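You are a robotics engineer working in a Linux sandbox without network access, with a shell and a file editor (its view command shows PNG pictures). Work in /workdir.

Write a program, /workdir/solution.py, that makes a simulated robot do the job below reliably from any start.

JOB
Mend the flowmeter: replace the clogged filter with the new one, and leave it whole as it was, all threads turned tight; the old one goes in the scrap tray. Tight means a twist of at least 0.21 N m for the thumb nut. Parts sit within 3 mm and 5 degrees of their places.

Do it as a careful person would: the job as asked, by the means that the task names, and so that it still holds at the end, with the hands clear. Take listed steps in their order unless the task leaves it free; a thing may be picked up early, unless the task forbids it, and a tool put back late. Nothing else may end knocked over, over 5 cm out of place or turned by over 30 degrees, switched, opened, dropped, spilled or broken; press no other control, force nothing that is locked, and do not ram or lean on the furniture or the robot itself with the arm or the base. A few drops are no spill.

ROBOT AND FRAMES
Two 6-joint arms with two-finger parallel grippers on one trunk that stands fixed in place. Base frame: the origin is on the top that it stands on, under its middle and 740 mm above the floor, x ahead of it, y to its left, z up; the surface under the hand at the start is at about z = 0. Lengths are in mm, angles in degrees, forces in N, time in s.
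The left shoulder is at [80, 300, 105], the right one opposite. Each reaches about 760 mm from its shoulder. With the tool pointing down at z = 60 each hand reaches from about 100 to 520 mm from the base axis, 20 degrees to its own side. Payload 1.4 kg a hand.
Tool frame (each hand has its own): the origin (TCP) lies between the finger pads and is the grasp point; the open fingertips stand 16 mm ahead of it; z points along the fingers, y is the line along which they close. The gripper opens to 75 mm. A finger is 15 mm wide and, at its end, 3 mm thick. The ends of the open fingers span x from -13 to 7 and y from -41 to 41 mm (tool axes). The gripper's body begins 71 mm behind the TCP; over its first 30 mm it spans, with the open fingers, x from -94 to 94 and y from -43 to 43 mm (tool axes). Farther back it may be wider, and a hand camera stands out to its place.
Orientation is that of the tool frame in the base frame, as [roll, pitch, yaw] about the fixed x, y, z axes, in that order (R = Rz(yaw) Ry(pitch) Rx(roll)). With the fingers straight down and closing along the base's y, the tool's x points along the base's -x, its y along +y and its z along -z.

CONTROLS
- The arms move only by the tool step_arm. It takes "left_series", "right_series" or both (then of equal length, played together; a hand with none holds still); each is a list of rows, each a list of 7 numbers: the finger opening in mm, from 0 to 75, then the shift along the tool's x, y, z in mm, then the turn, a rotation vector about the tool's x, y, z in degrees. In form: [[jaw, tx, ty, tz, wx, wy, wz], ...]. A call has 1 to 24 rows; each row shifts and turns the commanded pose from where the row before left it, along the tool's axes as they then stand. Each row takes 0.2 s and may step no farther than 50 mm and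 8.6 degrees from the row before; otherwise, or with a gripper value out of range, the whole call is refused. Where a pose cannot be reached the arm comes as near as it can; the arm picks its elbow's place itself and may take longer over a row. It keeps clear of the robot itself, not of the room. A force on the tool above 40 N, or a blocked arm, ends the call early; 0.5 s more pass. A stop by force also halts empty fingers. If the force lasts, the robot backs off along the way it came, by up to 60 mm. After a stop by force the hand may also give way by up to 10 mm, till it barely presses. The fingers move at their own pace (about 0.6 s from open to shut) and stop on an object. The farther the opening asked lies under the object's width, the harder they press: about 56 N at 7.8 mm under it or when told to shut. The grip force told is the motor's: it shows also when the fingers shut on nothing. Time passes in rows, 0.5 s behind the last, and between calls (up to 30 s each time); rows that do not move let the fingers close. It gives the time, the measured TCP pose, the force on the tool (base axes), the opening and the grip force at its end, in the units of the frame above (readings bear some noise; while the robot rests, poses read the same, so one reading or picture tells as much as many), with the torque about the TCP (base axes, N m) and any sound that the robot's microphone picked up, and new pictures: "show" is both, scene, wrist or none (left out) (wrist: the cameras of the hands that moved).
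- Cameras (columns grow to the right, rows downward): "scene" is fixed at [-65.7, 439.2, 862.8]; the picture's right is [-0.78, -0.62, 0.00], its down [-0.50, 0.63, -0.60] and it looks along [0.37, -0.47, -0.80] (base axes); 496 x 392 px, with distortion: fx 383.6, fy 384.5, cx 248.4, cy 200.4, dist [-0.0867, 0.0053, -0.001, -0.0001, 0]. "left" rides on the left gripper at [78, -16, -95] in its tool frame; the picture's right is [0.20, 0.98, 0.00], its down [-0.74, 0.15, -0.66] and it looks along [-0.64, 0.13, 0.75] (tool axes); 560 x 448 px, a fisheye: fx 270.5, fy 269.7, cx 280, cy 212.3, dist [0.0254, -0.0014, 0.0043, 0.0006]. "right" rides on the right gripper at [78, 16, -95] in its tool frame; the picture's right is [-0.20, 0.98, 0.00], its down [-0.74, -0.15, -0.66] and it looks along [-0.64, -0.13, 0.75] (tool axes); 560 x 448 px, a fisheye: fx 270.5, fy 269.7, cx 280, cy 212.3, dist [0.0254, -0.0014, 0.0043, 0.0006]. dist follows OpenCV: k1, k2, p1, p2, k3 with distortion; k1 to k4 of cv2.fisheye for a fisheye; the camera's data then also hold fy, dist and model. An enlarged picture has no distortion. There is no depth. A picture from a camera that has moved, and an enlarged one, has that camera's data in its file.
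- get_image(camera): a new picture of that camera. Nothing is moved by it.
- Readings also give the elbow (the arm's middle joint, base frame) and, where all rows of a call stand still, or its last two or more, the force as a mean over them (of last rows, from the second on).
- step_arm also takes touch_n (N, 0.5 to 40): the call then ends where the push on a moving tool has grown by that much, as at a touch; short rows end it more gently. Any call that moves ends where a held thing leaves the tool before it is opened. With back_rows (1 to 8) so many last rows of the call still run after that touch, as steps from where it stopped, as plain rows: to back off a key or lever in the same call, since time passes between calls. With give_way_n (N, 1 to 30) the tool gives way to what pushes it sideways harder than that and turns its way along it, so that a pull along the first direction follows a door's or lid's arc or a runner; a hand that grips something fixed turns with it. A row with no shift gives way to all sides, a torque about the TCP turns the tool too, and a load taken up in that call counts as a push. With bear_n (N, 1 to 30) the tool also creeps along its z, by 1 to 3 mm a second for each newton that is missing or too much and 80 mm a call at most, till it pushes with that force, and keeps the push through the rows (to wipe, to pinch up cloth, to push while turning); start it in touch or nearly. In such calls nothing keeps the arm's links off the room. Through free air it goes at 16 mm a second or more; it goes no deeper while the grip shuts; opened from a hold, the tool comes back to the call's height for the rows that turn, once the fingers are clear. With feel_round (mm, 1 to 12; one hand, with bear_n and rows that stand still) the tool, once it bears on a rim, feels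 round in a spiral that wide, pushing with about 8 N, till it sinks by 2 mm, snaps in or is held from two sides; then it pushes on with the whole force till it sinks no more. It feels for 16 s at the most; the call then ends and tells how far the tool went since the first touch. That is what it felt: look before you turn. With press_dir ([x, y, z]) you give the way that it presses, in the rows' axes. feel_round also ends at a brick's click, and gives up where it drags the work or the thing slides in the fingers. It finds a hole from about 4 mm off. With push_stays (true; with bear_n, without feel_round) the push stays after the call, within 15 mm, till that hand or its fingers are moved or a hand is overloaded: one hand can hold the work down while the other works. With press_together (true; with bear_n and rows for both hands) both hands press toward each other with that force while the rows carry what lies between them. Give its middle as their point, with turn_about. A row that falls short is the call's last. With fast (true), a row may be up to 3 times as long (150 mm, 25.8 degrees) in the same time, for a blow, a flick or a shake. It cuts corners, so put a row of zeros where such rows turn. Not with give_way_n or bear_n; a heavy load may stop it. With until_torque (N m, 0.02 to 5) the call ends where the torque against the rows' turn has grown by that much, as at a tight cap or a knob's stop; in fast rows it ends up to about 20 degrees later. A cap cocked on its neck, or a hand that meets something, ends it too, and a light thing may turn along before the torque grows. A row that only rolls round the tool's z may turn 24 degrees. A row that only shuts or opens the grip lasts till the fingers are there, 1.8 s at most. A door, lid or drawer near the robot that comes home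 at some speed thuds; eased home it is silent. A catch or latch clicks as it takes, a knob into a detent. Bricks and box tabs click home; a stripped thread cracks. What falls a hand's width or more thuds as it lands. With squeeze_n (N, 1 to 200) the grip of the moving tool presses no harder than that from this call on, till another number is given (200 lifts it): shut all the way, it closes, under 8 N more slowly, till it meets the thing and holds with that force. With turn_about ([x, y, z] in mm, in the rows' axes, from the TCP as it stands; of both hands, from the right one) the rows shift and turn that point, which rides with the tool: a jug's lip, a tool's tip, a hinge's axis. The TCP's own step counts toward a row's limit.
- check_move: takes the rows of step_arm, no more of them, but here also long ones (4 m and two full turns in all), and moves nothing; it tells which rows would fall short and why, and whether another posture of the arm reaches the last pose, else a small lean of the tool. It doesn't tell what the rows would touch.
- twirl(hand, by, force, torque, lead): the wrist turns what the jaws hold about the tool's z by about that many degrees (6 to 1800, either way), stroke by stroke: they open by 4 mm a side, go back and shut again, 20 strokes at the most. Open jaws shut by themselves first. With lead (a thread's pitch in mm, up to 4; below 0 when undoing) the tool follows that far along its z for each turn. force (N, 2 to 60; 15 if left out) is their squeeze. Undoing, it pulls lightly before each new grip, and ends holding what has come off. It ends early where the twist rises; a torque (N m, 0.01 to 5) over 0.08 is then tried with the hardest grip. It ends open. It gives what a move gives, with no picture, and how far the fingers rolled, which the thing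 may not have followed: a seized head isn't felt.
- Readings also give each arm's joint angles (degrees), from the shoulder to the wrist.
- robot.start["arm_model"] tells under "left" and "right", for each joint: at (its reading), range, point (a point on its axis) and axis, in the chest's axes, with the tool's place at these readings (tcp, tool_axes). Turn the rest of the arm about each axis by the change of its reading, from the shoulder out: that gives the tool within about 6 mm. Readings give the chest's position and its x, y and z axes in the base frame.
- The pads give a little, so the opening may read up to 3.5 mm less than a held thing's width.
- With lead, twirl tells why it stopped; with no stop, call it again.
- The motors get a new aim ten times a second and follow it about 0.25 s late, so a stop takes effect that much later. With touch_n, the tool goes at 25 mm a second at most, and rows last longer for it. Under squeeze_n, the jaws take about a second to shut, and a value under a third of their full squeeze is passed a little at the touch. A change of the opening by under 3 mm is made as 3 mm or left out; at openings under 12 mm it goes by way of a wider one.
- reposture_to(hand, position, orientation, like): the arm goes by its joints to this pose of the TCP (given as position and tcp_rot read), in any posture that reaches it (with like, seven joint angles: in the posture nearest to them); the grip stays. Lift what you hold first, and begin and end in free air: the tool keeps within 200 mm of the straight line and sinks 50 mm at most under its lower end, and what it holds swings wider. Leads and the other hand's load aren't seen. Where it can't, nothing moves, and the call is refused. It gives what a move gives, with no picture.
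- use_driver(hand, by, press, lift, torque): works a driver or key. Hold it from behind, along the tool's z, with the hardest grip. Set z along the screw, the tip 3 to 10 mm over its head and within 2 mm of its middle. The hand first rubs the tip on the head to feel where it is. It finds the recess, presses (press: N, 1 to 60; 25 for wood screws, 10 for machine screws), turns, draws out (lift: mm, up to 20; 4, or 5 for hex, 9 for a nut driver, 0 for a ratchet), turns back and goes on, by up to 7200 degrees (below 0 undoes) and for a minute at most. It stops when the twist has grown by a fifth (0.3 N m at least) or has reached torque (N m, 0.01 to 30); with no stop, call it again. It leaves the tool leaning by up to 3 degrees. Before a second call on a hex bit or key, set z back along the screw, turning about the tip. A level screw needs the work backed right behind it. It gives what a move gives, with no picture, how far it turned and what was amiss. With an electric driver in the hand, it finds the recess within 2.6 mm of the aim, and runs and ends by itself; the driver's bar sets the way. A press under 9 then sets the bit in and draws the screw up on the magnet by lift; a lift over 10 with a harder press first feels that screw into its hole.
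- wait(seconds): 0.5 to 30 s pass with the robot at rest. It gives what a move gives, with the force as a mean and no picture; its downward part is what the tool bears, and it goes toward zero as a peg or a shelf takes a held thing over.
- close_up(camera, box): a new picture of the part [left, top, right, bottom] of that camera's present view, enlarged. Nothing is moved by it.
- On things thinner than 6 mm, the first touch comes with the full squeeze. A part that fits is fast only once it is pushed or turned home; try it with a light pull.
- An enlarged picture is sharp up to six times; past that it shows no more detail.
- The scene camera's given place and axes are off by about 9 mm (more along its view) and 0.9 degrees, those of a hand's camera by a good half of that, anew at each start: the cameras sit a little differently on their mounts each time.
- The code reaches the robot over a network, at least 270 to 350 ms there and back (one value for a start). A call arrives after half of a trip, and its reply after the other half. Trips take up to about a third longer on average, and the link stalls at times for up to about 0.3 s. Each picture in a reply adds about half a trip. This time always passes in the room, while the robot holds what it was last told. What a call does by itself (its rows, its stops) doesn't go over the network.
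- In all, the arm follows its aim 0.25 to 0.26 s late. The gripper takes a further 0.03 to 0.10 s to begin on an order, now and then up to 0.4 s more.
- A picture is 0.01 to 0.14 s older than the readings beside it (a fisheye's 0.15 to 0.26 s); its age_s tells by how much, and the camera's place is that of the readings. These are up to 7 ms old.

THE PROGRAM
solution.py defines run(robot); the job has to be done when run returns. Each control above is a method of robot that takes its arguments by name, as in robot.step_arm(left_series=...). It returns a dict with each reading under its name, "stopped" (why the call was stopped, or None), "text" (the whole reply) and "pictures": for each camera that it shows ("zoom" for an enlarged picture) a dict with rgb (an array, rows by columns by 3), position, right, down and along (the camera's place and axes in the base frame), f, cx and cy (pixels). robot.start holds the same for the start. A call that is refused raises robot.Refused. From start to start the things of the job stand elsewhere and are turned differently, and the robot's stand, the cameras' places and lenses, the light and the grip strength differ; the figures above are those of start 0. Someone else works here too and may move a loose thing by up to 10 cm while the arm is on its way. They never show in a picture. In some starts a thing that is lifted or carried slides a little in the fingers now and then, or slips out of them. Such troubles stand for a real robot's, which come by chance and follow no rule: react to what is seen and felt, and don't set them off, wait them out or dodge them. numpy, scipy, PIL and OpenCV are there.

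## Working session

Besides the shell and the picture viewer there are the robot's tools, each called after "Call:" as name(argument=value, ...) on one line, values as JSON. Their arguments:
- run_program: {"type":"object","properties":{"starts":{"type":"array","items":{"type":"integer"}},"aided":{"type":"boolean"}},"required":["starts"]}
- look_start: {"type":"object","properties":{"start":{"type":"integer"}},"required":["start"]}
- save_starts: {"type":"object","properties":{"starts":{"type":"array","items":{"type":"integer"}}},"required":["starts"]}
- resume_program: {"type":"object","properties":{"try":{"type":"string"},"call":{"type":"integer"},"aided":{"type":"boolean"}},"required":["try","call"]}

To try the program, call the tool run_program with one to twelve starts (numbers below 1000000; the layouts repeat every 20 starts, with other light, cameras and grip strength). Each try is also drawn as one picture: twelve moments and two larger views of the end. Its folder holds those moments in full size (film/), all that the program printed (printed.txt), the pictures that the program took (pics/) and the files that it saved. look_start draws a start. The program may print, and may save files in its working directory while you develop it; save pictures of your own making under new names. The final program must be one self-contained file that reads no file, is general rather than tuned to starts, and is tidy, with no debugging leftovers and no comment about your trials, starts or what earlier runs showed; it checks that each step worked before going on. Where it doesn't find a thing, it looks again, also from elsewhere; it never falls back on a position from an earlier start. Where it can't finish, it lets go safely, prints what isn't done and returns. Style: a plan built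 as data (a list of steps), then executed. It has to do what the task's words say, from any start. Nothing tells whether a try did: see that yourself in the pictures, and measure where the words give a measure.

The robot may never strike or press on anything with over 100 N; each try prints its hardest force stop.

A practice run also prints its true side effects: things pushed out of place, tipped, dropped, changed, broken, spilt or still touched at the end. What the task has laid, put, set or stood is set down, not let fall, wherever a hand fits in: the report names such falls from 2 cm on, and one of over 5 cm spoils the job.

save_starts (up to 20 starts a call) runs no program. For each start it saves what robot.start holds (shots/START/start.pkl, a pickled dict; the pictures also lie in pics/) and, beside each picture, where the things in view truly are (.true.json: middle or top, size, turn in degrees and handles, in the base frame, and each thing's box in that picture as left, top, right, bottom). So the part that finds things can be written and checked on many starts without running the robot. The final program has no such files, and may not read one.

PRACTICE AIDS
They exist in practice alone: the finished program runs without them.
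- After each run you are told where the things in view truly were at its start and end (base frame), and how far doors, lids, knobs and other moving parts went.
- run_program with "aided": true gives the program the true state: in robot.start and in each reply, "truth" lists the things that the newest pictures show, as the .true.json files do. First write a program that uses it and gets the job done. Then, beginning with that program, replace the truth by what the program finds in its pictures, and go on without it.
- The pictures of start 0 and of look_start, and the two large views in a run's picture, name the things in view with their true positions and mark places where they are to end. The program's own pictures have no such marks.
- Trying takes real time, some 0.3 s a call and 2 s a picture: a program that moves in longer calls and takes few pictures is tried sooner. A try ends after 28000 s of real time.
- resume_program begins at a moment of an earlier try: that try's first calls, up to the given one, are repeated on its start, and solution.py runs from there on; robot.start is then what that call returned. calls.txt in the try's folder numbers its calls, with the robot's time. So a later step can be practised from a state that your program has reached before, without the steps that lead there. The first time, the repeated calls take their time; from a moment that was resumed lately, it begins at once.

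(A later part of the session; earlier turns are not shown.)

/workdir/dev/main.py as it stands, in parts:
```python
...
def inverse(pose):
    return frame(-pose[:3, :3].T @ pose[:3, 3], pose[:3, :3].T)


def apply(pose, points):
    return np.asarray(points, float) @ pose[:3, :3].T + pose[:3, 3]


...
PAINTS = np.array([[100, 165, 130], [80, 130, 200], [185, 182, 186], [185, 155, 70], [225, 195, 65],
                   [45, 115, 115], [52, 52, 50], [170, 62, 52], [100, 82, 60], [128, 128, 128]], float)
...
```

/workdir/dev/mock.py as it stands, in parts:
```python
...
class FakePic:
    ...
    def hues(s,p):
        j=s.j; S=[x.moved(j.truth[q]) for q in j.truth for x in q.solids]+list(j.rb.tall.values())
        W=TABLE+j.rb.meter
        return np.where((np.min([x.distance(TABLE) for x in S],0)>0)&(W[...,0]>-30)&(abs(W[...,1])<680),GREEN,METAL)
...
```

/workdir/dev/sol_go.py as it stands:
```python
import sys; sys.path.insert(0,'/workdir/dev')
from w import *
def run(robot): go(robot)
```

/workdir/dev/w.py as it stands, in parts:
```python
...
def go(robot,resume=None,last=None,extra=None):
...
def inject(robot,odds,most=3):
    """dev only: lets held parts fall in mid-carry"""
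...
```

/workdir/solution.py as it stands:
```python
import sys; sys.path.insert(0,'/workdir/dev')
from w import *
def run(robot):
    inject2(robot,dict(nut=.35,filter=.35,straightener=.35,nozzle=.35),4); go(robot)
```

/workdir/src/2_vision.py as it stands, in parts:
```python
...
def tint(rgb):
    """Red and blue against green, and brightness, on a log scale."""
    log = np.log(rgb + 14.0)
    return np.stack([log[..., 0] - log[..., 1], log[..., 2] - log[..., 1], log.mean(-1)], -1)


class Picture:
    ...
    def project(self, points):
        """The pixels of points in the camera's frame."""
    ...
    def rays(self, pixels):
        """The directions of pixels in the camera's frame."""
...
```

```bash
cd /workdir && awk '/MARK \(1,/,/MARK \(3/' runs/041_start61/trace.txt | grep -v "allows\|use$\|pattern\|slide\|synchronise\|grip (" | cut -c1-130 | sed 's/  */ /g' | head -50; echo; awk '/MARK \(7,/,/MARK \(8/' runs/041_start67/trace.txt | grep -v "allows\|use$\|look_at_meter True\|pattern\|travel\|slide\|synchronise\|grip (" | cut -c1-130 | sed 's/  */ /g' | grep -v "left the tool\|swing_back" | head -24;  grep -c "left the tool" runs/041_start67/trace.txt
```

```text
 14.1 == MARK (1, 'find the flowmeter') call 8 rt 8
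 15.7 travel right [ 175. -499.2 175. ] off [-1. -1.2 1.2] lag [ 0.2 -0.3 0.3 0.1 0. 0.4]
 15.7 spot_meter scene False 
 21.9 travel right [ 222.6 -137.4 175. ] off [ 0.3 0.8 -0.3] lag [ 0.2 -0.4 0.3 0.2 0. 0.2]
 23.4 spot_meter right False 
 23.4 spot_meter scene False 
 27.8 travel right [ 290. -300. 175.] off [-0.3 -0.8 0.2] lag [ 0.4 -0.4 0.4 0.1 0.1 0.4]
 29.2 spot_meter right False 
 29.2 spot_meter scene False 
 35.0 travel right [ 290. -300. 175.] off [-3.4 0.5 -0.9] lag [ 0.2 -0.1 -0.1 0.1 0. 0.5]
 36.4 spot_meter right False 
 36.4 spot_meter scene False 
 40.9 travel right [ 222.6 -462.6 175. ] off [ 0.2 2.4 -1.6] lag [ 0. 0.1 -0.4 0.2 0. 0.4]
 42.3 spot_meter right False 
 42.3 spot_meter scene False 
 48.1 travel right [ 259.2 -185. 175. ] off [ 2. -1.1 1.8] lag [ 0.2 -0. -0.1 0.2 0.1 0.5]
 49.5 spot_meter right False 
 49.5 spot_meter scene False 
 55.7 travel right [ 175. -499.2 175. ] off [ 1.1 -0.3 -2.6] lag [ 0.2 -0.1 -0.4 0.4 0.1 0.4]
 61.3 travel left [222.6 137.4 175. ] off [-2.6 -1.4 0.9] lag [ 0.2 0.1 -0.2 0. 0. 0.1]
 62.7 spot_meter left True #3 share 0.67 n 161
 62.7 move_robot [360.3 255.1 0. ] 0.2 [360. 250. 0.]
 62.7 == MARK (2, 'calibrate the nearer arm') call 43 rt 55
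 71.5 travel left [-184.5 244.7 175. ] off [-1.2 0.7 1.9] lag [ 0.1 0.1 0. -0.2 0.2 0. ]
 71.5 calibrate_mount True #6 share 0.99 n 166
 76.6 travel left [-69.2 10.6 175. ] off [-0.7 -0.3 0.9] lag [ 0. 0.1 0.1 -0.3 0. -0.1]
 78.0 look_at_meter True #8 share 0.85 n 232 [ 1.7 3.7 0. 1.4 -1.2 -0.1]
 83.1 travel left [-38.4 -46.1 165. ] off [0.4 1.5 1.2] lag [-0.1 0.2 0.2 -0.3 0. -0.2]
 84.5 look_at_meter True #9 share 0.78 n 241 [ 0.2 -0.1 0.1 -0.2 0.1 -0. ]
 92.1 travel left [-20.8 56.3 165. ] off [ 2.4 -0.5 -0.4] lag [-0.1 -0.2 0.6 -0.4 -0.1 -0.1]
 93.5 look_at_meter True #10 share 0.87 n 286 [-1.4 0.2 0. -0.1 -0.1 0. ]
 97.7 travel left [-29.5 5.2 150. ] off [-1. 1. 0.5] lag [-0.2 -0.1 0.5 -0.5 -0.1 -0.4]
 99.1 look_at_meter True #11 share 0.85 n 257 [ 0.6 0.3 0.2 0. 0. -0. ]
 99.1 move_robot [364. 251. 0.] 0.2 [360. 250. 0.]
 99.1 == MARK (3, 'find the new filter') call 62 rt 80

 529.9 == MARK (7, 'take off thumb nut 3') call 251 rt 461
 529.9 locate thumb nut 3
 529.9 best left [40]
 536.8 sight thumb nut 3 left True #59 share 0.83 n 145 P0 [-34. -58.7 62.3] 0.0 err[0. 0.3 0.2] yaw 0.0 tilt 0
 536.8 take_stance thumb nut 3
 536.8 best left [ 35. -38.5 26.5]
 550.0 ease_down [-34. -58.9 68.8] off [-0. -0.1 -1. ]
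 550.0 spin thumb nut 3
 690.0 let_go thumb nut 3
 693.9 locate thumb nut 3
 693.9 best left [0]
 699.3 sight thumb nut 3 left True #62 share 0.82 n 130 P0 [-34. -58.9 69.4] 0.0 err[-0. 0.1 -0.7] yaw 3.0 tilt 0
 699.3 stand_up thumb nut 3
 699.3 take thumb nut 3
 715.9 calibrate_mount True #65 share 0.96 n 165
 746.4 best right [ 10. 59.7 -22.1]
 753.4 sight thumb nut 3 right True #72 share 0.93 n 166 P0 [-34.5 -58.8 69.4] 0.0 err[-0.5 0.2 -0.7] yaw 3.0 tilt 0
 758.2 ease_down [-34.5 -58.8 75.9] off [-0.1 -0.2 -0.9]
 764.1 put
 765.6 check_hold True #73 share 0.86 n 101 [-34.6 -58. 98.6] lean 0.9 yaw -0.0 hold [ 2. -0. 21.8] err[-0.6 0.8 -0.5] yaw 
 765.6 !! INJECTED DROP thumb nut 3 [-34.6 -58.1 129.1] lean 0 row 2 of 3
 769.4 EXC grip Lost('the thumb nut 3 slipped from the fingers')
 769.4 EXC move Lost('the thumb nut 3 slipped from the fingers')
 769.4 EXC put Lost('the thumb nut 3 slipped from the fingers')
7
```

```bash
cd /workdir && cat > /tmp/t.py <<'E'
import sys; sys.path.insert(0,'/workdir/dev')
from mock import *
from PIL import Image
def load(f): return Picture({**json.load(open(f+'.json')),'rgb':np.array(Image.open(f+'.png').convert('RGB'))})
ims=[]
for d in ('041_start61','040_start101'):
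    f=sorted(glob.glob(f'runs/{d}/pics/*_scene.png'))[1][:-4]; p=load(f); px=np.mgrid[0:392,0:496][::-1].transpose(1,2,0).astype(float)
    H=p.hues(p.rays(px)); ims.append(np.hstack([p.rgb,PAINTS[H]]).astype(np.uint8)[...,::-1])
    for name,pt in (('disc',[360-60,250+0,56]),('blue',[360-85,250+85,50]),('table',[200,100,0]),('tube',[360-28,250,100])):
        q=p.project(apply(inverse(p.pose),pt)); c=p.rgb[int(q[1]),int(q[0])]; print(d,name,c,tint(c).round(2)*100)
cv2.imwrite('view/a.png',cv2.resize(np.vstack(ims),None,fx=1.4,fy=1.4))
E
python3 /tmp/t.py
```

```text
041_start61 disc [246. 240. 236.] [  2.  -2. 554.]
041_start61 blue [116. 109. 101.] [  6.  -7. 481.]
041_start61 table [234. 225. 209.] [  4.  -7. 547.]
041_start61 tube [251. 243. 237.] [  3.  -2. 555.]
040_start101 disc [112. 153. 128.] [-28. -16. 497.]
040_start101 blue [148. 145. 143.] [  2.  -1. 507.]
040_start101 table [38. 41. 36.] [ -6. -10. 396.]
040_start101 tube [16. 20. 16.] [-13. -13. 344.]
```

View /workdir/view/a.png

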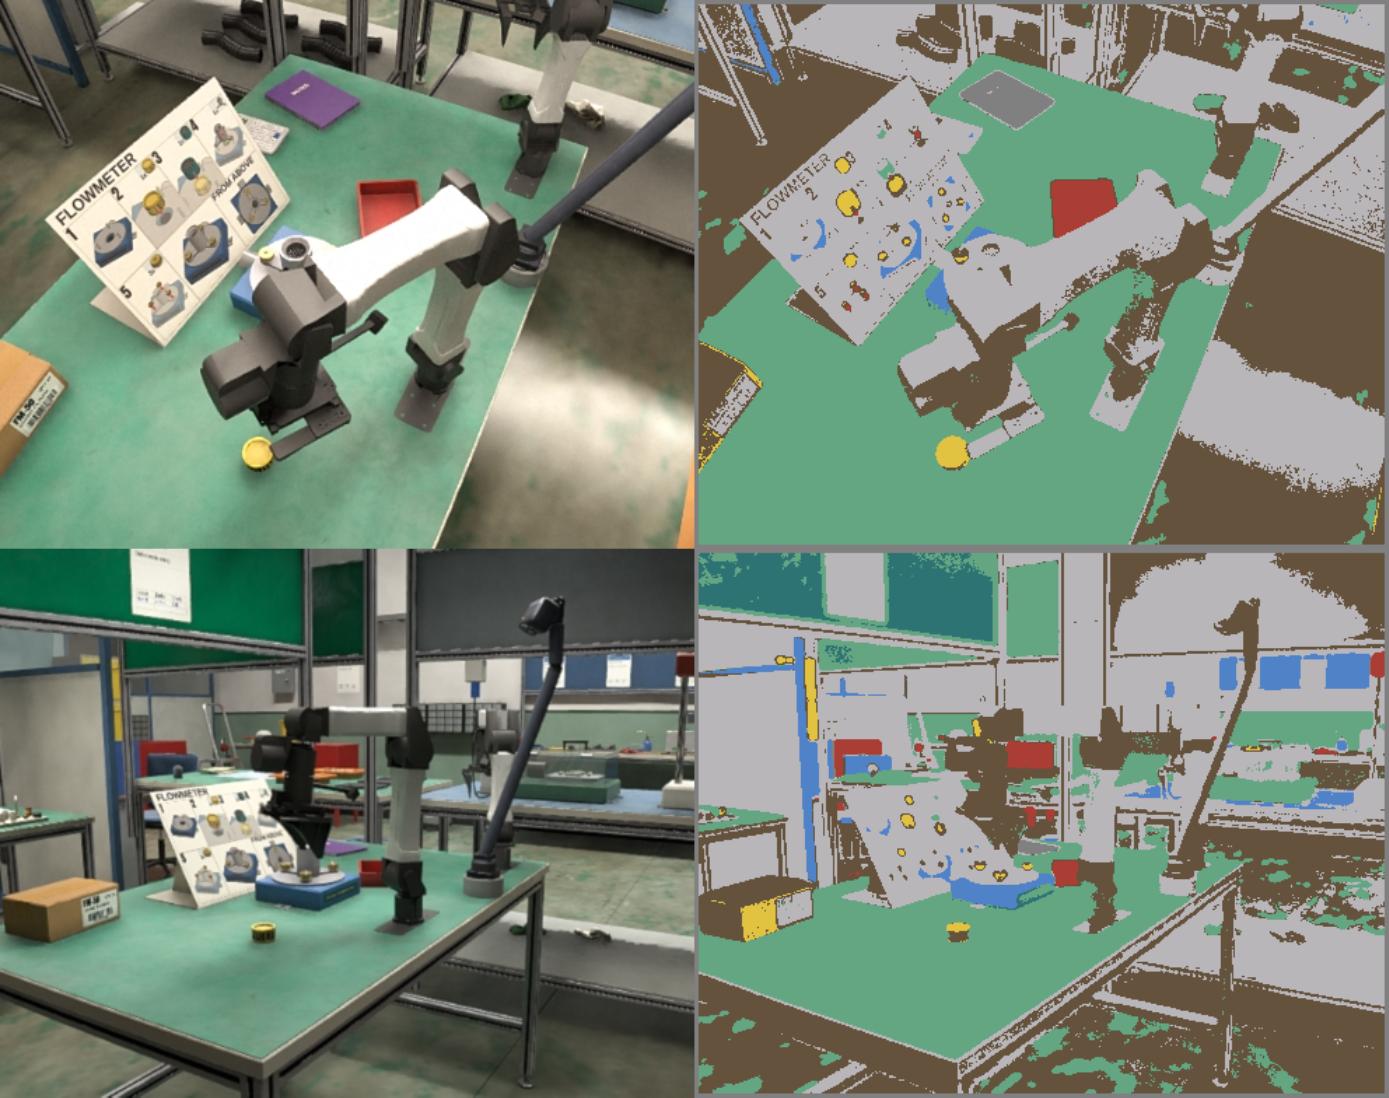

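```bash
cd /workdir; rm -f runs/041_start59/fits.pkl; cp dev/sol_go.py solution.py; cat > dev/sol_inject.py <<'E'
import sys; sys.path.insert(0,'/workdir/dev')
from w import *
def run(robot):
    inject(robot,dict(nut=.2,filter=.35,straightener=.35,nozzle=.2),3); go(robot)
E
timeout 300 python3 dev/mock.py '[7,15]' 1 | cut -c1-260
```

```text
7 t750 rt59 L L R nozzle@[155. -50.] R htener@[360. 205.] R p tray->[ 240. -281.] R filter->[244. 238.] L htener->[372. 295.] L nozzle->[136.  47.] L L  nut 2->[197. -15.] L R {'stroke': (45, 5, 'spin')}
15 t667 rt63 L L L nozzle@[310. 430.] L htener@[330.  -5.] L p tray->[ 134. -105.] L filter->[ 90. 122.] L htener->[386. -47.] L nozzle->[404. 435.] L L  nut 2->[180. 192.] L L {'self': (-2, 11, 'inspect'), 'pole': (13, 11, 'inspect')}
```

Call:
run_program(starts=[105,103], aided=true)

```text
start 105: the program ran to its end; ended at 2016 s after 1142 calls; force stops 0; side effects: none; picture: runs/042_start105/film.png
truly, at the start (base frame, mm): new filter middle [320.0, 380.0, 14.0], turned -163.0 degrees; flow straightener middle [260.0, 150.0, 91.0], turned -90.0 degrees; inlet nozzle middle [277.0, 150.0, 93.0], turned -90.0 degrees; thumb nut middle [328.0, 150.0, 70.0], turned -90.0 degrees; thumb nut middle [226.0, 209.0, 70.0], turned -90.0 degrees; thumb nut middle [226.0, 91.0, 70.0], turned -90.0 degrees; scrap top [168.0, -100.0, 4.0], turned -113.0 degrees; notebook middle [540.0, -380.0, 7.0], turned -104.0 degrees; leaflet middle [536.0, 126.0, 133.0], turned -92.0 degrees; calculator middle [590.0, -190.0, 10.0], turned -84.0 degrees; scrap tray middle [168.0, -100.0, 20.0], turned -113.0 degrees; carton middle [580.0, 620.0, 40.0], turned -85.0 degrees
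truly, at the end (base frame, mm): flow straightener middle [260.0, 150.0, 91.0], turned -88.0 degrees; inlet nozzle middle [277.0, 151.0, 93.0], turned -90.0 degrees; thumb nut middle [328.0, 150.0, 70.0], turned -139.0 degrees; thumb nut middle [226.0, 209.0, 70.0], turned -138.0 degrees; thumb nut middle [226.0, 91.0, 70.0], turned 180.0 degrees; clogged filter middle [166.0, -100.0, 18.0], turned -129.0 degrees; scrap top [168.0, -100.0, 4.0], turned -113.0 degrees; notebook middle [540.0, -380.0, 7.0], turned -104.0 degrees; scrap tray middle [168.0, -100.0, 20.0], turned -113.0 degrees; carton middle [580.0, 620.0, 40.0], turned -85.0 degrees
Trouble: the thumb nut 2 slipped from the fingers
done t=2016

start 103: the program ran to its end; ended at 1719 s after 887 calls; force stops 0; side effects: none; picture: runs/042_start103/film.png
truly, at the start (base frame, mm): new filter middle [381.0, 320.0, 14.0], turned 166.0 degrees; flow straightener middle [360.0, 150.0, 91.0], turned -90.0 degrees; inlet nozzle middle [377.0, 150.0, 93.0], turned -90.0 degrees; thumb nut middle [428.0, 150.0, 70.0], turned -90.0 degrees; thumb nut middle [326.0, 209.0, 70.0], turned -90.0 degrees; thumb nut middle [326.0, 91.0, 70.0], turned -90.0 degrees; scrap top [256.0, -110.0, 4.0], turned -128.0 degrees; leaflet middle [615.0, 150.0, 133.0], turned -106.0 degrees; scrap tray middle [256.0, -110.0, 20.0], turned -128.0 degrees; notebook middle [640.0, -380.0, 7.0], turned -104.0 degrees; calculator middle [690.0, -190.0, 10.0], turned -84.0 degrees; carton middle [680.0, 620.0, 40.0], turned -85.0 degrees
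truly, at the end (base frame, mm): flow straightener middle [360.0, 150.0, 91.0], turned -93.0 degrees; inlet nozzle middle [376.0, 150.0, 93.0], turned -90.0 degrees; thumb nut middle [428.0, 150.0, 70.0], turned 93.0 degrees; thumb nut middle [326.0, 209.0, 70.0], turned 136.0 degrees; thumb nut middle [326.0, 91.0, 70.0], turned -166.0 degrees; clogged filter middle [264.0, -114.0, 18.0], turned -128.0 degrees; scrap top [256.0, -110.0, 4.0], turned -128.0 degrees; scrap tray middle [256.0, -110.0, 20.0], turned -128.0 degrees
done t=1719
```

```bash
cd /workdir && awk '/MARK \(15,/,/MARK \(16/' runs/042_start105/trace.txt | grep -v "allows\|use$\|look_at_meter True\|pattern\|travel\|slide\|synchronise\|grip (\|move tz\|ease_down" | cut -c1-140 | sed 's/  */ /g' | head -50; cat runs/040_start103/printed.txt | head; ls runs/040_start103/pics/*.png | wc -l
```

```text
1580.3 == MARK (15, 'screw thumb nut 2 on tight') call 922 rt 1347
1580.3 locate thumb nut 2
1580.3 best left [80]
1588.5 sight thumb nut 2 left True #502 share 0.90 n 160 P0 [-67.9 1.1 55.7] 45.0 err[ 0.1 0.1 -0.4] yaw 22.0 tilt 0
1588.5 locate thumb nut 2
1588.5 best left [80]
1595.0 sight thumb nut 2 left True #504 share 0.92 n 165 P0 [-67.7 1.1 55.7] 45.0 err[ 0.3 0.1 -0.4] yaw 22.0 tilt 0
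1595.0 stand_up thumb nut 2
1595.0 take thumb nut 2
1595.0 best left [ 15. -2.1 -47.6]
1605.8 sight thumb nut 2 left True #506 share 0.93 n 170 P0 [-67.7 1. 55.9] 45.0 err[ 0.3 -0. -0.2] yaw 22.0 tilt 0
1615.4 put
1616.8 check_hold True #507 share 0.98 n 107 [-67.8 3. 66.1] lean 0.6 yaw 45.0 hold [ 2.5 -0.1 22.5] err[ 1.1 0.9 -1. ] yaw 19.0 tilt
1624.5 check_hold True #509 share 0.98 n 106 [-35.9 57.4 102.5] lean 0.3 yaw -0.3 hold [ 2.8 -0.1 22.1] err[ 0.1 -0.6 0.4] yaw -26.0 til
1637.4 let_go thumb nut 2
1639.6 lies_at thumb nut 2
1641.0 sight thumb nut 2 left True #511 share 0.85 n 142 P0 [-33.9 58.6 69.7] -0.5 err[ 0.1 -0.4 -0.4] yaw -26.0 tilt 0
1641.0 take_stance thumb nut 2
1641.0 best left [ 25. -57.6 -127.6]
1653.7 spin thumb nut 2
1803.7 tighten thumb nut 2
1808.5 swing_back thumb nut 2
1812.0 let_go thumb nut 2
1814.8 lies_at thumb nut 2
1816.2 sight thumb nut 2 left True #514 share 0.93 n 143 P0 [-33.9 58.4 62. ] -0.5 err[ 0.1 -0.6 -0.1] yaw -48.0 tilt 0
1816.2 == MARK (16, 'screw thumb nut 3 on tight') call 1037 rt 1575
Trouble: the thumb nut 2 slipped from the fingers
Trouble: the clogged filter is not in the tray
Trouble: the inlet nozzle slipped from the fingers
Trouble: the inlet nozzle slipped from the fingers
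The flowmeter is mended.
263
```

```bash
cd /workdir && ls && ls dev src && wc -l dev/main.py src/*.py && cat solution.py && cat dev/sol_inject.py
```

```text
dev
pics
runs
shots
solution.py
src
src_025
src_032
src_034
src_040
src_old
start0
view
dev:
__pycache__
build.py
cal.pkl
dbg.py
dims.py
dims2.py
ed.py
g.py
hand.py
holds.py
kin.py
lm.py
main.py
mock.py
models.py
mont.py
sol_040_standalone.py
sol_go.py
sol_inject.py
sol_inject2.py
sum.py
survey.py
t1.py
t10.py
t11.py
t12.py
t13.py
t14.py
t15.py
t16.py
t17.py
t2.py
t20.py
t21.py
t22.py
t23.py
t24.py
t25.py
t26.py
t27.py
t3.py
t30.py
t31.py
t32.py
t33.py
t34.py
t35.py
t36.py
t37.py
t38.py
t4.py
t40.py
t41.py
t42.py
t43.py
t44.py
t45.py
t46.py
t47.py
t48.py
t5.py
t50.py
t51.py
t52.py
t53.py
t54.py
t6.py
t7.py
t8.py
t9.py
tc8.pkl
v.py
vis.py
w.py
x.py

src:
1_geometry.py
2_vision.py
3_models.py
4_hand.py
5_place.py
6_job.py
7_plan.py
  1718 dev/main.py
   170 src/1_geometry.py
   380 src/2_vision.py
   142 src/3_models.py
   255 src/4_hand.py
   343 src/5_place.py
   376 src/6_job.py
    52 src/7_plan.py
  3436 total
import sys; sys.path.insert(0,'/workdir/dev')
from w import *
def run(robot): go(robot)
import sys; sys.path.insert(0,'/workdir/dev')
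from w import *
def run(robot):
    inject(robot,dict(nut=.2,filter=.35,straightener=.35,nozzle=.2),3); go(robot)
```

```bash
cd /workdir && sed -n 1,420p dev/main.py
```

```text
"""Replaces the clogged filter of the flowmeter.

Lengths are in mm and angles in degrees, except in twists, whose turns are in radians. Poses are
4 x 4 matrices. The world frame stands on the table under the middle of the meter, with x toward
the outlet. Things are found by fitting the outlines of simple solids to the pictures; the same
fits calibrate each arm against the meter. plan(), at the end, lists the steps.
"""
import re
from contextlib import suppress
from dataclasses import dataclass, field, replace
from functools import cache
from itertools import product

import cv2
import numpy as np
from scipy.ndimage import binary_closing, distance_transform_edt, gaussian_filter1d, map_coordinates
from scipy.spatial import ConvexHull
from scipy.spatial.transform import Rotation


class Failed(Exception):
    """A step could not be done."""


class OutOfReach(Failed):
    """Neither hand can do what is asked."""


class Lost(Failed):
    """The held part has left the fingers."""


# ---------------------------------------------------------------- geometry

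def turn(vector):
    return cv2.Rodrigues(np.asarray(vector, float))[0]


def rx(angle):
    return turn([np.radians(angle), 0, 0])


def ry(angle):
    return turn([0, np.radians(angle), 0])


def rz(angle):
    return turn([0, 0, np.radians(angle)])


def frame(position=(0, 0, 0), axes=np.eye(3)):
    pose = np.eye(4)
    pose[:3, :3], pose[:3, 3] = axes, position
    return pose


def inverse(pose):
    return frame(-pose[:3, :3].T @ pose[:3, 3], pose[:3, :3].T)


def apply(pose, points):
    return np.asarray(points, float) @ pose[:3, :3].T + pose[:3, 3]


def raised(pose, height):
    return frame([0, 0, height]) @ pose


def twist(vector):
    return frame(vector[:3], turn(vector[3:]))


def untwist(pose):
    return np.r_[pose[:3, 3], Rotation.from_matrix(pose[:3, :3]).as_rotvec()]


def length(vector):
    return np.linalg.norm(vector, axis=-1)


def unit(vector):
    return vector / np.maximum(length(vector), 1e-9)[..., None]


def bearing(vector):
    return np.degrees(np.arctan2(vector[1], vector[0]))


def polar(radius, angle):
    return radius * rz(angle)[:2, 0]


def wrapped(angle, period=360):
    return (angle + period / 2) % period - period / 2


def lean(pose):
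    """The angle between a pose's z axis and the vertical."""
    return np.degrees(np.arccos(np.clip(pose[2, 2], -1, 1)))


def level(pose):
    """The pose stood upright."""
    return frame(pose[:3, 3], rz(bearing(pose[:, 0])))


def leaning(pose):
    """The turn that takes the pose stood upright to the pose."""
    return pose[:3, :3] @ level(pose)[:3, :3].T


def spread(mm, degrees):
    """The information matrix of a twist that is known to these standard deviations."""
    return np.diag(np.r_[np.broadcast_to(mm, 3), np.radians(np.broadcast_to(degrees, 3))] ** -2.0)


def line(start, end, step=10):
    """Poses along the straight way from one pose to another, the first left out."""
    shift, swing = end[:3, 3] - start[:3, 3], untwist(inverse(start) @ end)[3:]
    count = int(max(length(shift) / step, np.degrees(length(swing)) / 8)) + 1
    return [frame(start[:3, 3] + shift * s, start[:3, :3] @ turn(swing * s)) for s in np.arange(1, count + 1) / count]


def reach_pose(tips, heading, tilt, slope=np.eye(3)):
    """The tool with its fingertips at a point, tilted toward a heading from square onto a slope."""
    axes = slope @ rz(heading) @ ry(180 - tilt)
    return frame(np.asarray(tips, float) - axes @ FINGERTIPS, axes)


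# ---------------------------------------------------------------- the arms' build

FINGERTIPS = np.array([1.5, 0, 16])
HAND_CAMERA = np.array([78, 0, -95])
FOOT = {"left": np.array([60, 300, 105.0]), "right": np.array([60, -300, 105.0])}
JOINT_LOW = np.array([-148, -88, 40, -88, -88, -118.0])
JOINT_HIGH = np.array([148, 118, 175, 88, 88, 118.0])
UPPER_ARM, FOREARM = 264, np.array([-60, 0, 245])
SHOULDER, WRIST, HAND = 20, 74, np.array([44, 0, 166.3])


def forward(joints):
    """The tool's pose, from the foot of the arm."""
    axes = rz(joints[0])
    position = axes[:, 0] * SHOULDER
    for angle, link in zip(joints[1:4], ([0, 0, UPPER_ARM], FOREARM, [0, 0, WRIST])):
        axes = axes @ ry(angle)
        position = position + axes @ link
    axes = axes @ rx(joints[4]) @ rz(joints[5])
    return frame(position + axes @ HAND, axes)


def backward(pose):
    """The joint angles for a tool pose from the foot of the arm, or None if it is too far."""
    wrist = apply(pose, -HAND)
    swing = bearing(wrist)
    axes = rz(-swing) @ pose[:3, :3]
    yaw = np.degrees(np.arcsin(np.clip(-axes[1, 2], -1, 1)))
    pitch = np.degrees(np.arctan2(axes[0, 2], axes[2, 2])) % 360
    roll = bearing((ry(pitch) @ rx(yaw)).T @ axes[:, 0])
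    x, _, z = rz(-swing) @ wrist - ry(pitch)[:, 2] * WRIST - [SHOULDER, 0, 0]
    forearm = length(FOREARM)
    cosine = (x * x + z * z - UPPER_ARM ** 2 - forearm ** 2) / (2 * UPPER_ARM * forearm)
    if abs(cosine) > 1:
        return None
    bend = np.arccos(cosine)
    shoulder = bearing([z, x]) - bearing([UPPER_ARM + forearm * cosine, forearm * np.sin(bend)])
    elbow = np.degrees(bend) + bearing([FOREARM[2], -FOREARM[0]])
    return np.array([swing, shoulder, elbow, pitch - shoulder - elbow, yaw, roll])


# ---------------------------------------------------------------- pictures and solids

GREEN, BLUE, METAL, BRASS, YELLOW, TEAL, BLACK, RED, DIRT, UNKNOWN = range(10)
PAINTS = np.array([[100, 165, 130], [80, 130, 200], [185, 182, 186], [185, 155, 70], [225, 195, 65],
                   [45, 115, 115], [52, 52, 50], [170, 62, 52], [100, 82, 60], [128, 128, 128]], float)
HUES = np.array([GREEN, BLUE, METAL, YELLOW, YELLOW, TEAL, DIRT, RED, DIRT, UNKNOWN])  # what each paint passes for
DARK = (BLACK, DIRT)
SHADED = 16  # added to the paint of a wall that is darker than the top beside it


def tint(rgb):
    """Red and blue against green, and brightness, on a log scale."""
    log = np.log(rgb + 14.0)
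    return np.stack([log[..., 0] - log[..., 1], log[..., 2] - log[..., 1], log.mean(-1)], -1)


class Picture:
    def __init__(self, data):
        self.rgb = np.asarray(data["rgb"], np.float32)
        self.size = np.array(self.rgb.shape[1::-1])
        self.focal = np.array([data["f"], data.get("fy", data["f"])])
        self.middle = np.array([data["cx"], data["cy"]]) - 0.5
        self.fisheye = data.get("model") == "fisheye"
        self.dist = np.asarray(data.get("dist", np.zeros(5)), float)
        u, _, v = np.linalg.svd(np.array([data["right"], data["down"], data["along"]]).T)
        self.pose = frame(data["position"], u @ v)

    def project(self, points):
        """The pixels of points in the camera's frame."""
        k = self.dist
        if self.fisheye:
            radius = np.maximum(length(points[..., :2]), 1e-9)
            angle = np.arctan2(radius, points[..., 2])
            bent = angle * np.polyval(np.r_[k[3::-1], 1], np.minimum(angle ** 2, 2))
            plane = points[..., :2] * (bent / radius)[..., None]
        else:
            plane = points[..., :2] / np.maximum(points[..., 2:], 1e-3)
            square = np.minimum((plane ** 2).sum(-1, keepdims=True), 2)
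            skew = k[[3, 2]]
            plane = plane * (np.polyval([k[4], k[1], k[0], 1], square) + 2 * (plane @ skew)[..., None]) + square * skew
        return plane * self.focal + self.middle

    def rays(self, pixels):
        """The directions of pixels in the camera's frame."""
        guess = (np.asarray(pixels, float) - self.middle) / self.focal
        for _ in range(6):
            angle = np.maximum(length(guess), 1e-9)[..., None]
            sides = [guess * np.sin(angle) / angle, np.cos(angle)] if self.fisheye else [guess, np.ones_like(angle)]
            rays = np.concatenate(sides, -1)
            guess = guess + 0.9 * np.clip((pixels - self.project(rays)) / self.focal, -0.3, 0.3)
        return unit(rays)

    def shows(self, pixels, border=3):
        inside = ((pixels > border) & (pixels < self.size - 1 - border)).all(-1)
        return inside & (length((pixels - self.middle) / self.focal) < 1.04) if self.fisheye else inside

    def colours(self, pixels, blur=0):
        """The colours at a two-dimensional array of pixels."""
        rgb = cv2.GaussianBlur(self.rgb, (0, 0), blur) if blur else self.rgb
        return cv2.remap(rgb, pixels.astype(np.float32), None, cv2.INTER_LINEAR, borderMode=cv2.BORDER_REPLICATE)

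    def pattern(self, points):
        """The sharpest change of brightness that is typical of rows of points in the camera's frame."""
        light = tint(self.colours(self.project(points)))[..., 2]
        return np.percentile(abs(light[:, 2:] - light[:, :-2]).max(1), 65)

    def hues(self, points):
        """The hue that shows at each of a two-dimensional array of points in the camera's frame."""
        pixels = self.project(points)
        red, blue, light = np.moveaxis(tint(self.colours(pixels)), -1, 0)
        hue, colour, bright = np.degrees(np.arctan2(blue, red)) % 360, np.hypot(red, blue), light > 4.3
        grey = colour < np.where(bright, 0.14, 0.22)
        rules = [(~self.shows(pixels) | (points[..., 2] < 0.3 * length(points)), UNKNOWN),
                 (grey & bright, METAL), (grey, DIRT), ((hue < 20) | (hue > 328), RED), (hue < 95, UNKNOWN),
                 (hue < 165, BLUE), ((hue < 192) & (colour > 0.5), TEAL), (hue < 250, GREEN),
                 ((hue < 296) & bright & (colour > 0.3), YELLOW)]
        return np.select(*zip(*rules), DIRT)


@dataclass
class Round:
    """An upright cylinder."""
    radius: float
    bottom: float
    top: float
    paint: int
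    at: np.ndarray = field(default_factory=lambda: np.zeros(2))
    edges: bool = True
    shaded: bool = False

    @property
    def corners(self):
        return np.array([[*(self.at + polar(radius, angle)), z] for radius in (self.radius / 3, self.radius)
                         for angle in range(0, 360, 30) for z in (self.bottom, self.top)])

    def moved(self, pose):
        x, y, z = apply(pose, [*self.at, 0])
        return replace(self, at=np.array([x, y]), bottom=self.bottom + z, top=self.top + z)

    def distance(self, points):
        beyond = np.stack([length(points[..., :2] - self.at) - self.radius, points[..., 2] - self.top])
        return np.where((beyond > 0).all(0), np.hypot(*beyond), beyond.max(0))

    def hit(self, eye, rays):
        """How far each ray goes to the surface, and whether it meets a wall there."""
        off = eye[:2] - self.at
        a, b = (rays[:, :2] ** 2).sum(1) + 1e-12, rays[:, :2] @ off
        square = b * b - a * (off @ off - self.radius ** 2)
        root = np.sqrt(np.maximum(square, 0))
        ends = (np.array([[self.bottom], [self.top]]) - eye[2]) / np.where(abs(rays[:, 2]) < 1e-9, 1e-9, rays[:, 2])
        wall, cap = (-b - root) / a, ends.min(0)
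        enter, leave = np.maximum(wall, cap), np.minimum((root - b) / a, ends.max(0))
        return np.where((square > 0) & (enter < leave) & (enter > 0), enter, np.inf), wall > cap

    def outline(self, eye, spacing):
        """Points on the edges that face the eye, each with the edge's direction."""
        angles = np.linspace(0, 2 * np.pi, int(np.clip(2 * np.pi * self.radius / spacing, 12, 240)), endpoint=False)
        out = np.c_[np.cos(angles), np.sin(angles)]
        off, rows = eye[:2] - self.at, []
        for z, open_end in ((self.bottom, eye[2] < self.bottom), (self.top, eye[2] > self.top)):
            rim = np.c_[self.at + self.radius * out, np.full(len(out), z), -out[:, 1], out[:, 0], 0 * angles]
            rows.extend(rim[(out @ off > self.radius) | open_end])
        if length(off) > self.radius:
            side = np.degrees(np.arccos(self.radius / length(off)))
            for angle in (bearing(off) - side, bearing(off) + side):
                foot = self.at + polar(self.radius, angle)
                rows.extend([*foot, z, 0, 0, 1] for z in np.arange(self.bottom + spacing / 2, self.top, spacing))
        return np.reshape(rows, (-1, 6))


class Block:
    """The convex hull of some corners."""

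    def __init__(self, corners, paint, edges=True, shaded=False):
        self.corners, self.paint, self.edges, self.shaded = np.array(corners, float), paint, edges, shaded
        hull = ConvexHull(self.corners)
        self.faces, self.walls = hull.equations, hull.equations[:, 2] < 0.9
        self.links = np.array([(i, j, *np.delete(hull.simplices[i], k))
                               for i, around in enumerate(hull.neighbors) for k, j in enumerate(around) if i < j])

    def moved(self, pose):
        return Block(apply(pose, self.corners), self.paint, self.edges, self.shaded)

    def distance(self, points):
        return (points @ self.faces[:, :3].T + self.faces[:, 3]).max(-1)

    def hit(self, eye, rays):
        slope = rays @ self.faces[:, :3].T
        depth = -(self.faces @ np.r_[eye, 1]) / np.where(abs(slope) < 1e-9, 1e-9, slope)
        entries = np.where(slope <= -1e-9, depth, -np.inf)
        enter, leave = entries.max(1), np.where(slope > -1e-9, depth, np.inf).min(1)
        return np.where((enter < leave) & (enter > 0), enter, np.inf), self.walls[entries.argmax(1)]

    def outline(self, eye, spacing):
        facing, rows = (self.faces @ np.r_[eye, 1] > 0) * (1 + (self.walls & self.shaded)), []
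        for _, _, i, j in self.links[facing[self.links[:, 0]] != facing[self.links[:, 1]]]:
            edge = self.corners[j] - self.corners[i]
            steps = np.arange(spacing / 2, length(edge), spacing)
            rows.extend(np.c_[self.corners[i] + np.outer(steps, unit(edge)), np.tile(unit(edge), (len(steps), 1))])
        return np.reshape(rows, (-1, 6))


def cast(bodies, rays):
    """The depth and the paint that each ray meets among (solids, pose in the camera) pairs."""
    depth, paint = np.full(len(rays), np.inf), np.full(len(rays), GREEN)
    for solids, pose in bodies:
        eye, local = inverse(pose)[:3, 3], rays @ pose[:3, :3]
        for solid in solids:
            reach, wall = solid.hit(eye, local)
            nearer = reach < depth
            depth[nearer], paint[nearer] = reach[nearer], solid.paint + SHADED * (wall[nearer] & solid.shaded)
    return depth, paint


# ---------------------------------------------------------------- fitting outlines

class Outline:
    """The places where a body at a pose should show a change of colour in a picture."""

    def __init__(self, picture, solids, pose, others):
        eye = inverse(pose)[:3, 3]
        spacing = 5 * max(length(eye), 60) / picture.focal[0]
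        edges = [(solid.outline(eye, spacing), solid.paint % SHADED) for solid in solids if solid.edges]
        rows = np.vstack([np.c_[edge, np.full(len(edge), paint)] for edge, paint in edges])
        seen = apply(pose, rows[:, :3])
        rows = rows[picture.shows(picture.project(seen), 5) & (seen[:, 2] > 5)]
        points, own = rows[:, :3], rows[:, 6]
        pixels = picture.project(apply(pose, points))
        along = unit(picture.project(apply(pose, points + 0.05 * rows[:, 3:6])) - pixels)
        normals = along[:, ::-1] * [-1, 1]
        probes = pixels + np.array([-2.5, -0.4, 0, 0.4, 2.5])[:, None, None] * normals
        depth, paint = (a.reshape(5, -1) for a in cast([(solids, pose)] + others, picture.rays(probes.reshape(-1, 2))))
        keep = (depth[2] > length(apply(pose, points)) - 2.5) & (paint != UNKNOWN).all(0) & (paint[1] != paint[3])
        keep &= (paint[[1, 3]] % SHADED == own).any(0)
        for far, near, other in (paint[[0, 1, 3]], paint[[4, 3, 1]]):
            keep &= (far == near) | ((near == other + SHADED) & (far == BLUE))
        self.picture, self.pose = picture, pose
        self.points, self.pixels, self.normals = points[keep], pixels[keep], normals[keep]
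        self.before, self.after = paint[1][keep], paint[3][keep]

    def score(self, change):
        """How well the changes of tint in each row fit the edge of that row."""
        before, after = self.before % SHADED, self.after % SHADED
        wanted = tint(PAINTS[after]) - tint(PAINTS[before])
        wanted[:, 2] *= np.isin(before, DARK) | np.isin(after, DARK)
        wanted[:, 2] += 0.45 * (before == after) * np.sign(self.before - self.after)
        match = (change * wanted[:, None]).sum(-1) / (wanted ** 2).sum(-1)[:, None]
        stray = length((change - match[..., None] * wanted[:, None])[..., :2]) / length(wanted)[:, None]
        return np.clip(match - 0.3 * stray, -0.15, 1) + 0.5 * np.tanh(length(change) / 0.3)

    def errors(self, reach):
        """How many pixels off each edge is seen, and whether it is seen at all."""
        offsets = np.arange(-reach - 4, reach + 4.01, 0.5)
        pixels = self.pixels[:, None] + offsets[:, None] * self.normals[:, None]
        along = (self.normals[:, ::-1] * [1, -1])[:, None]
        colours = np.mean([self.picture.colours(pixels + k * along) for k in (-1.5, -0.5, 0.5, 1.5)], 0)
        score = self.score(7.5 * gaussian_filter1d(tint(colours), 2.4, axis=1, order=1, mode="nearest"))
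        score *= self.picture.shows(pixels, 1)
        score = score * ((score >= np.roll(score, 1, 1)) & (score >= np.roll(score, -1, 1)) & (abs(offsets) <= reach))
        best = np.argmax(score * np.exp(-(offsets / reach) ** 2), 1)
        rows = np.arange(len(best))
        window = colours[rows[:, None], np.clip(best[:, None] + np.arange(-6, 7), 0, len(offsets) - 1)]
        first = window[:, :3].mean(1, keepdims=True)
        step = window[:, -3:].mean(1, keepdims=True) - first
        level = ((window - first) * step).sum(-1) / ((step ** 2).sum(-1) + 1e-6)
        return offsets[best] + 0.5 * (0.5 - np.clip(level[:, 2:-2], -0.2, 1.2)).sum(1), score[rows, best] > 0.25

    def best_shift(self, reach):
        """The pose, shifted across the picture and in depth, that puts most of the outline on fitting edges."""
        steps = np.mgrid[-1:1:29j, -1:1:29j, -0.5:0.5:3j].reshape(3, -1).T
        steps, middle, blur = steps[length(steps) <= 1], self.pixels.mean(0), 1 + reach / 25
        shifts, scales = reach * steps[:, :2], 1 + reach * steps[:, 2:] / self.picture.focal[0]
        pixels, across = middle + shifts + scales * (self.pixels - middle)[:, None], 1.3 * blur * self.normals[:, None]
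        change = tint(self.picture.colours(pixels + across, blur)) - tint(self.picture.colours(pixels - across, blur))
        votes = (np.clip(self.score(1.25 * change) - 0.2, 0, 0.9) * self.picture.shows(pixels, 1)).sum(0)
        best = np.argmax(votes * (1 - 0.25 * length(steps) ** 2))
        rays, centre = self.picture.rays(np.array([middle, middle + shifts[best]])), apply(self.pose, self.points.mean(0))
        return frame(axes=turn(np.cross(*rays))) @ frame(centre / scales[best] - centre) @ self.pose

    def slopes(self):
        """How each edge moves across itself with a twist of the body."""
        steps = np.diag([1e-2] * 3 + [1e-4] * 3)
        moved = [self.picture.project(apply(self.pose @ twist(step), self.points)) for step in steps]
        return ((np.array(moved) - self.pixels) * self.normals).sum(-1).T / steps.diagonal()


@dataclass
class Fit:
    pose: np.ndarray
    information: np.ndarray = None
```

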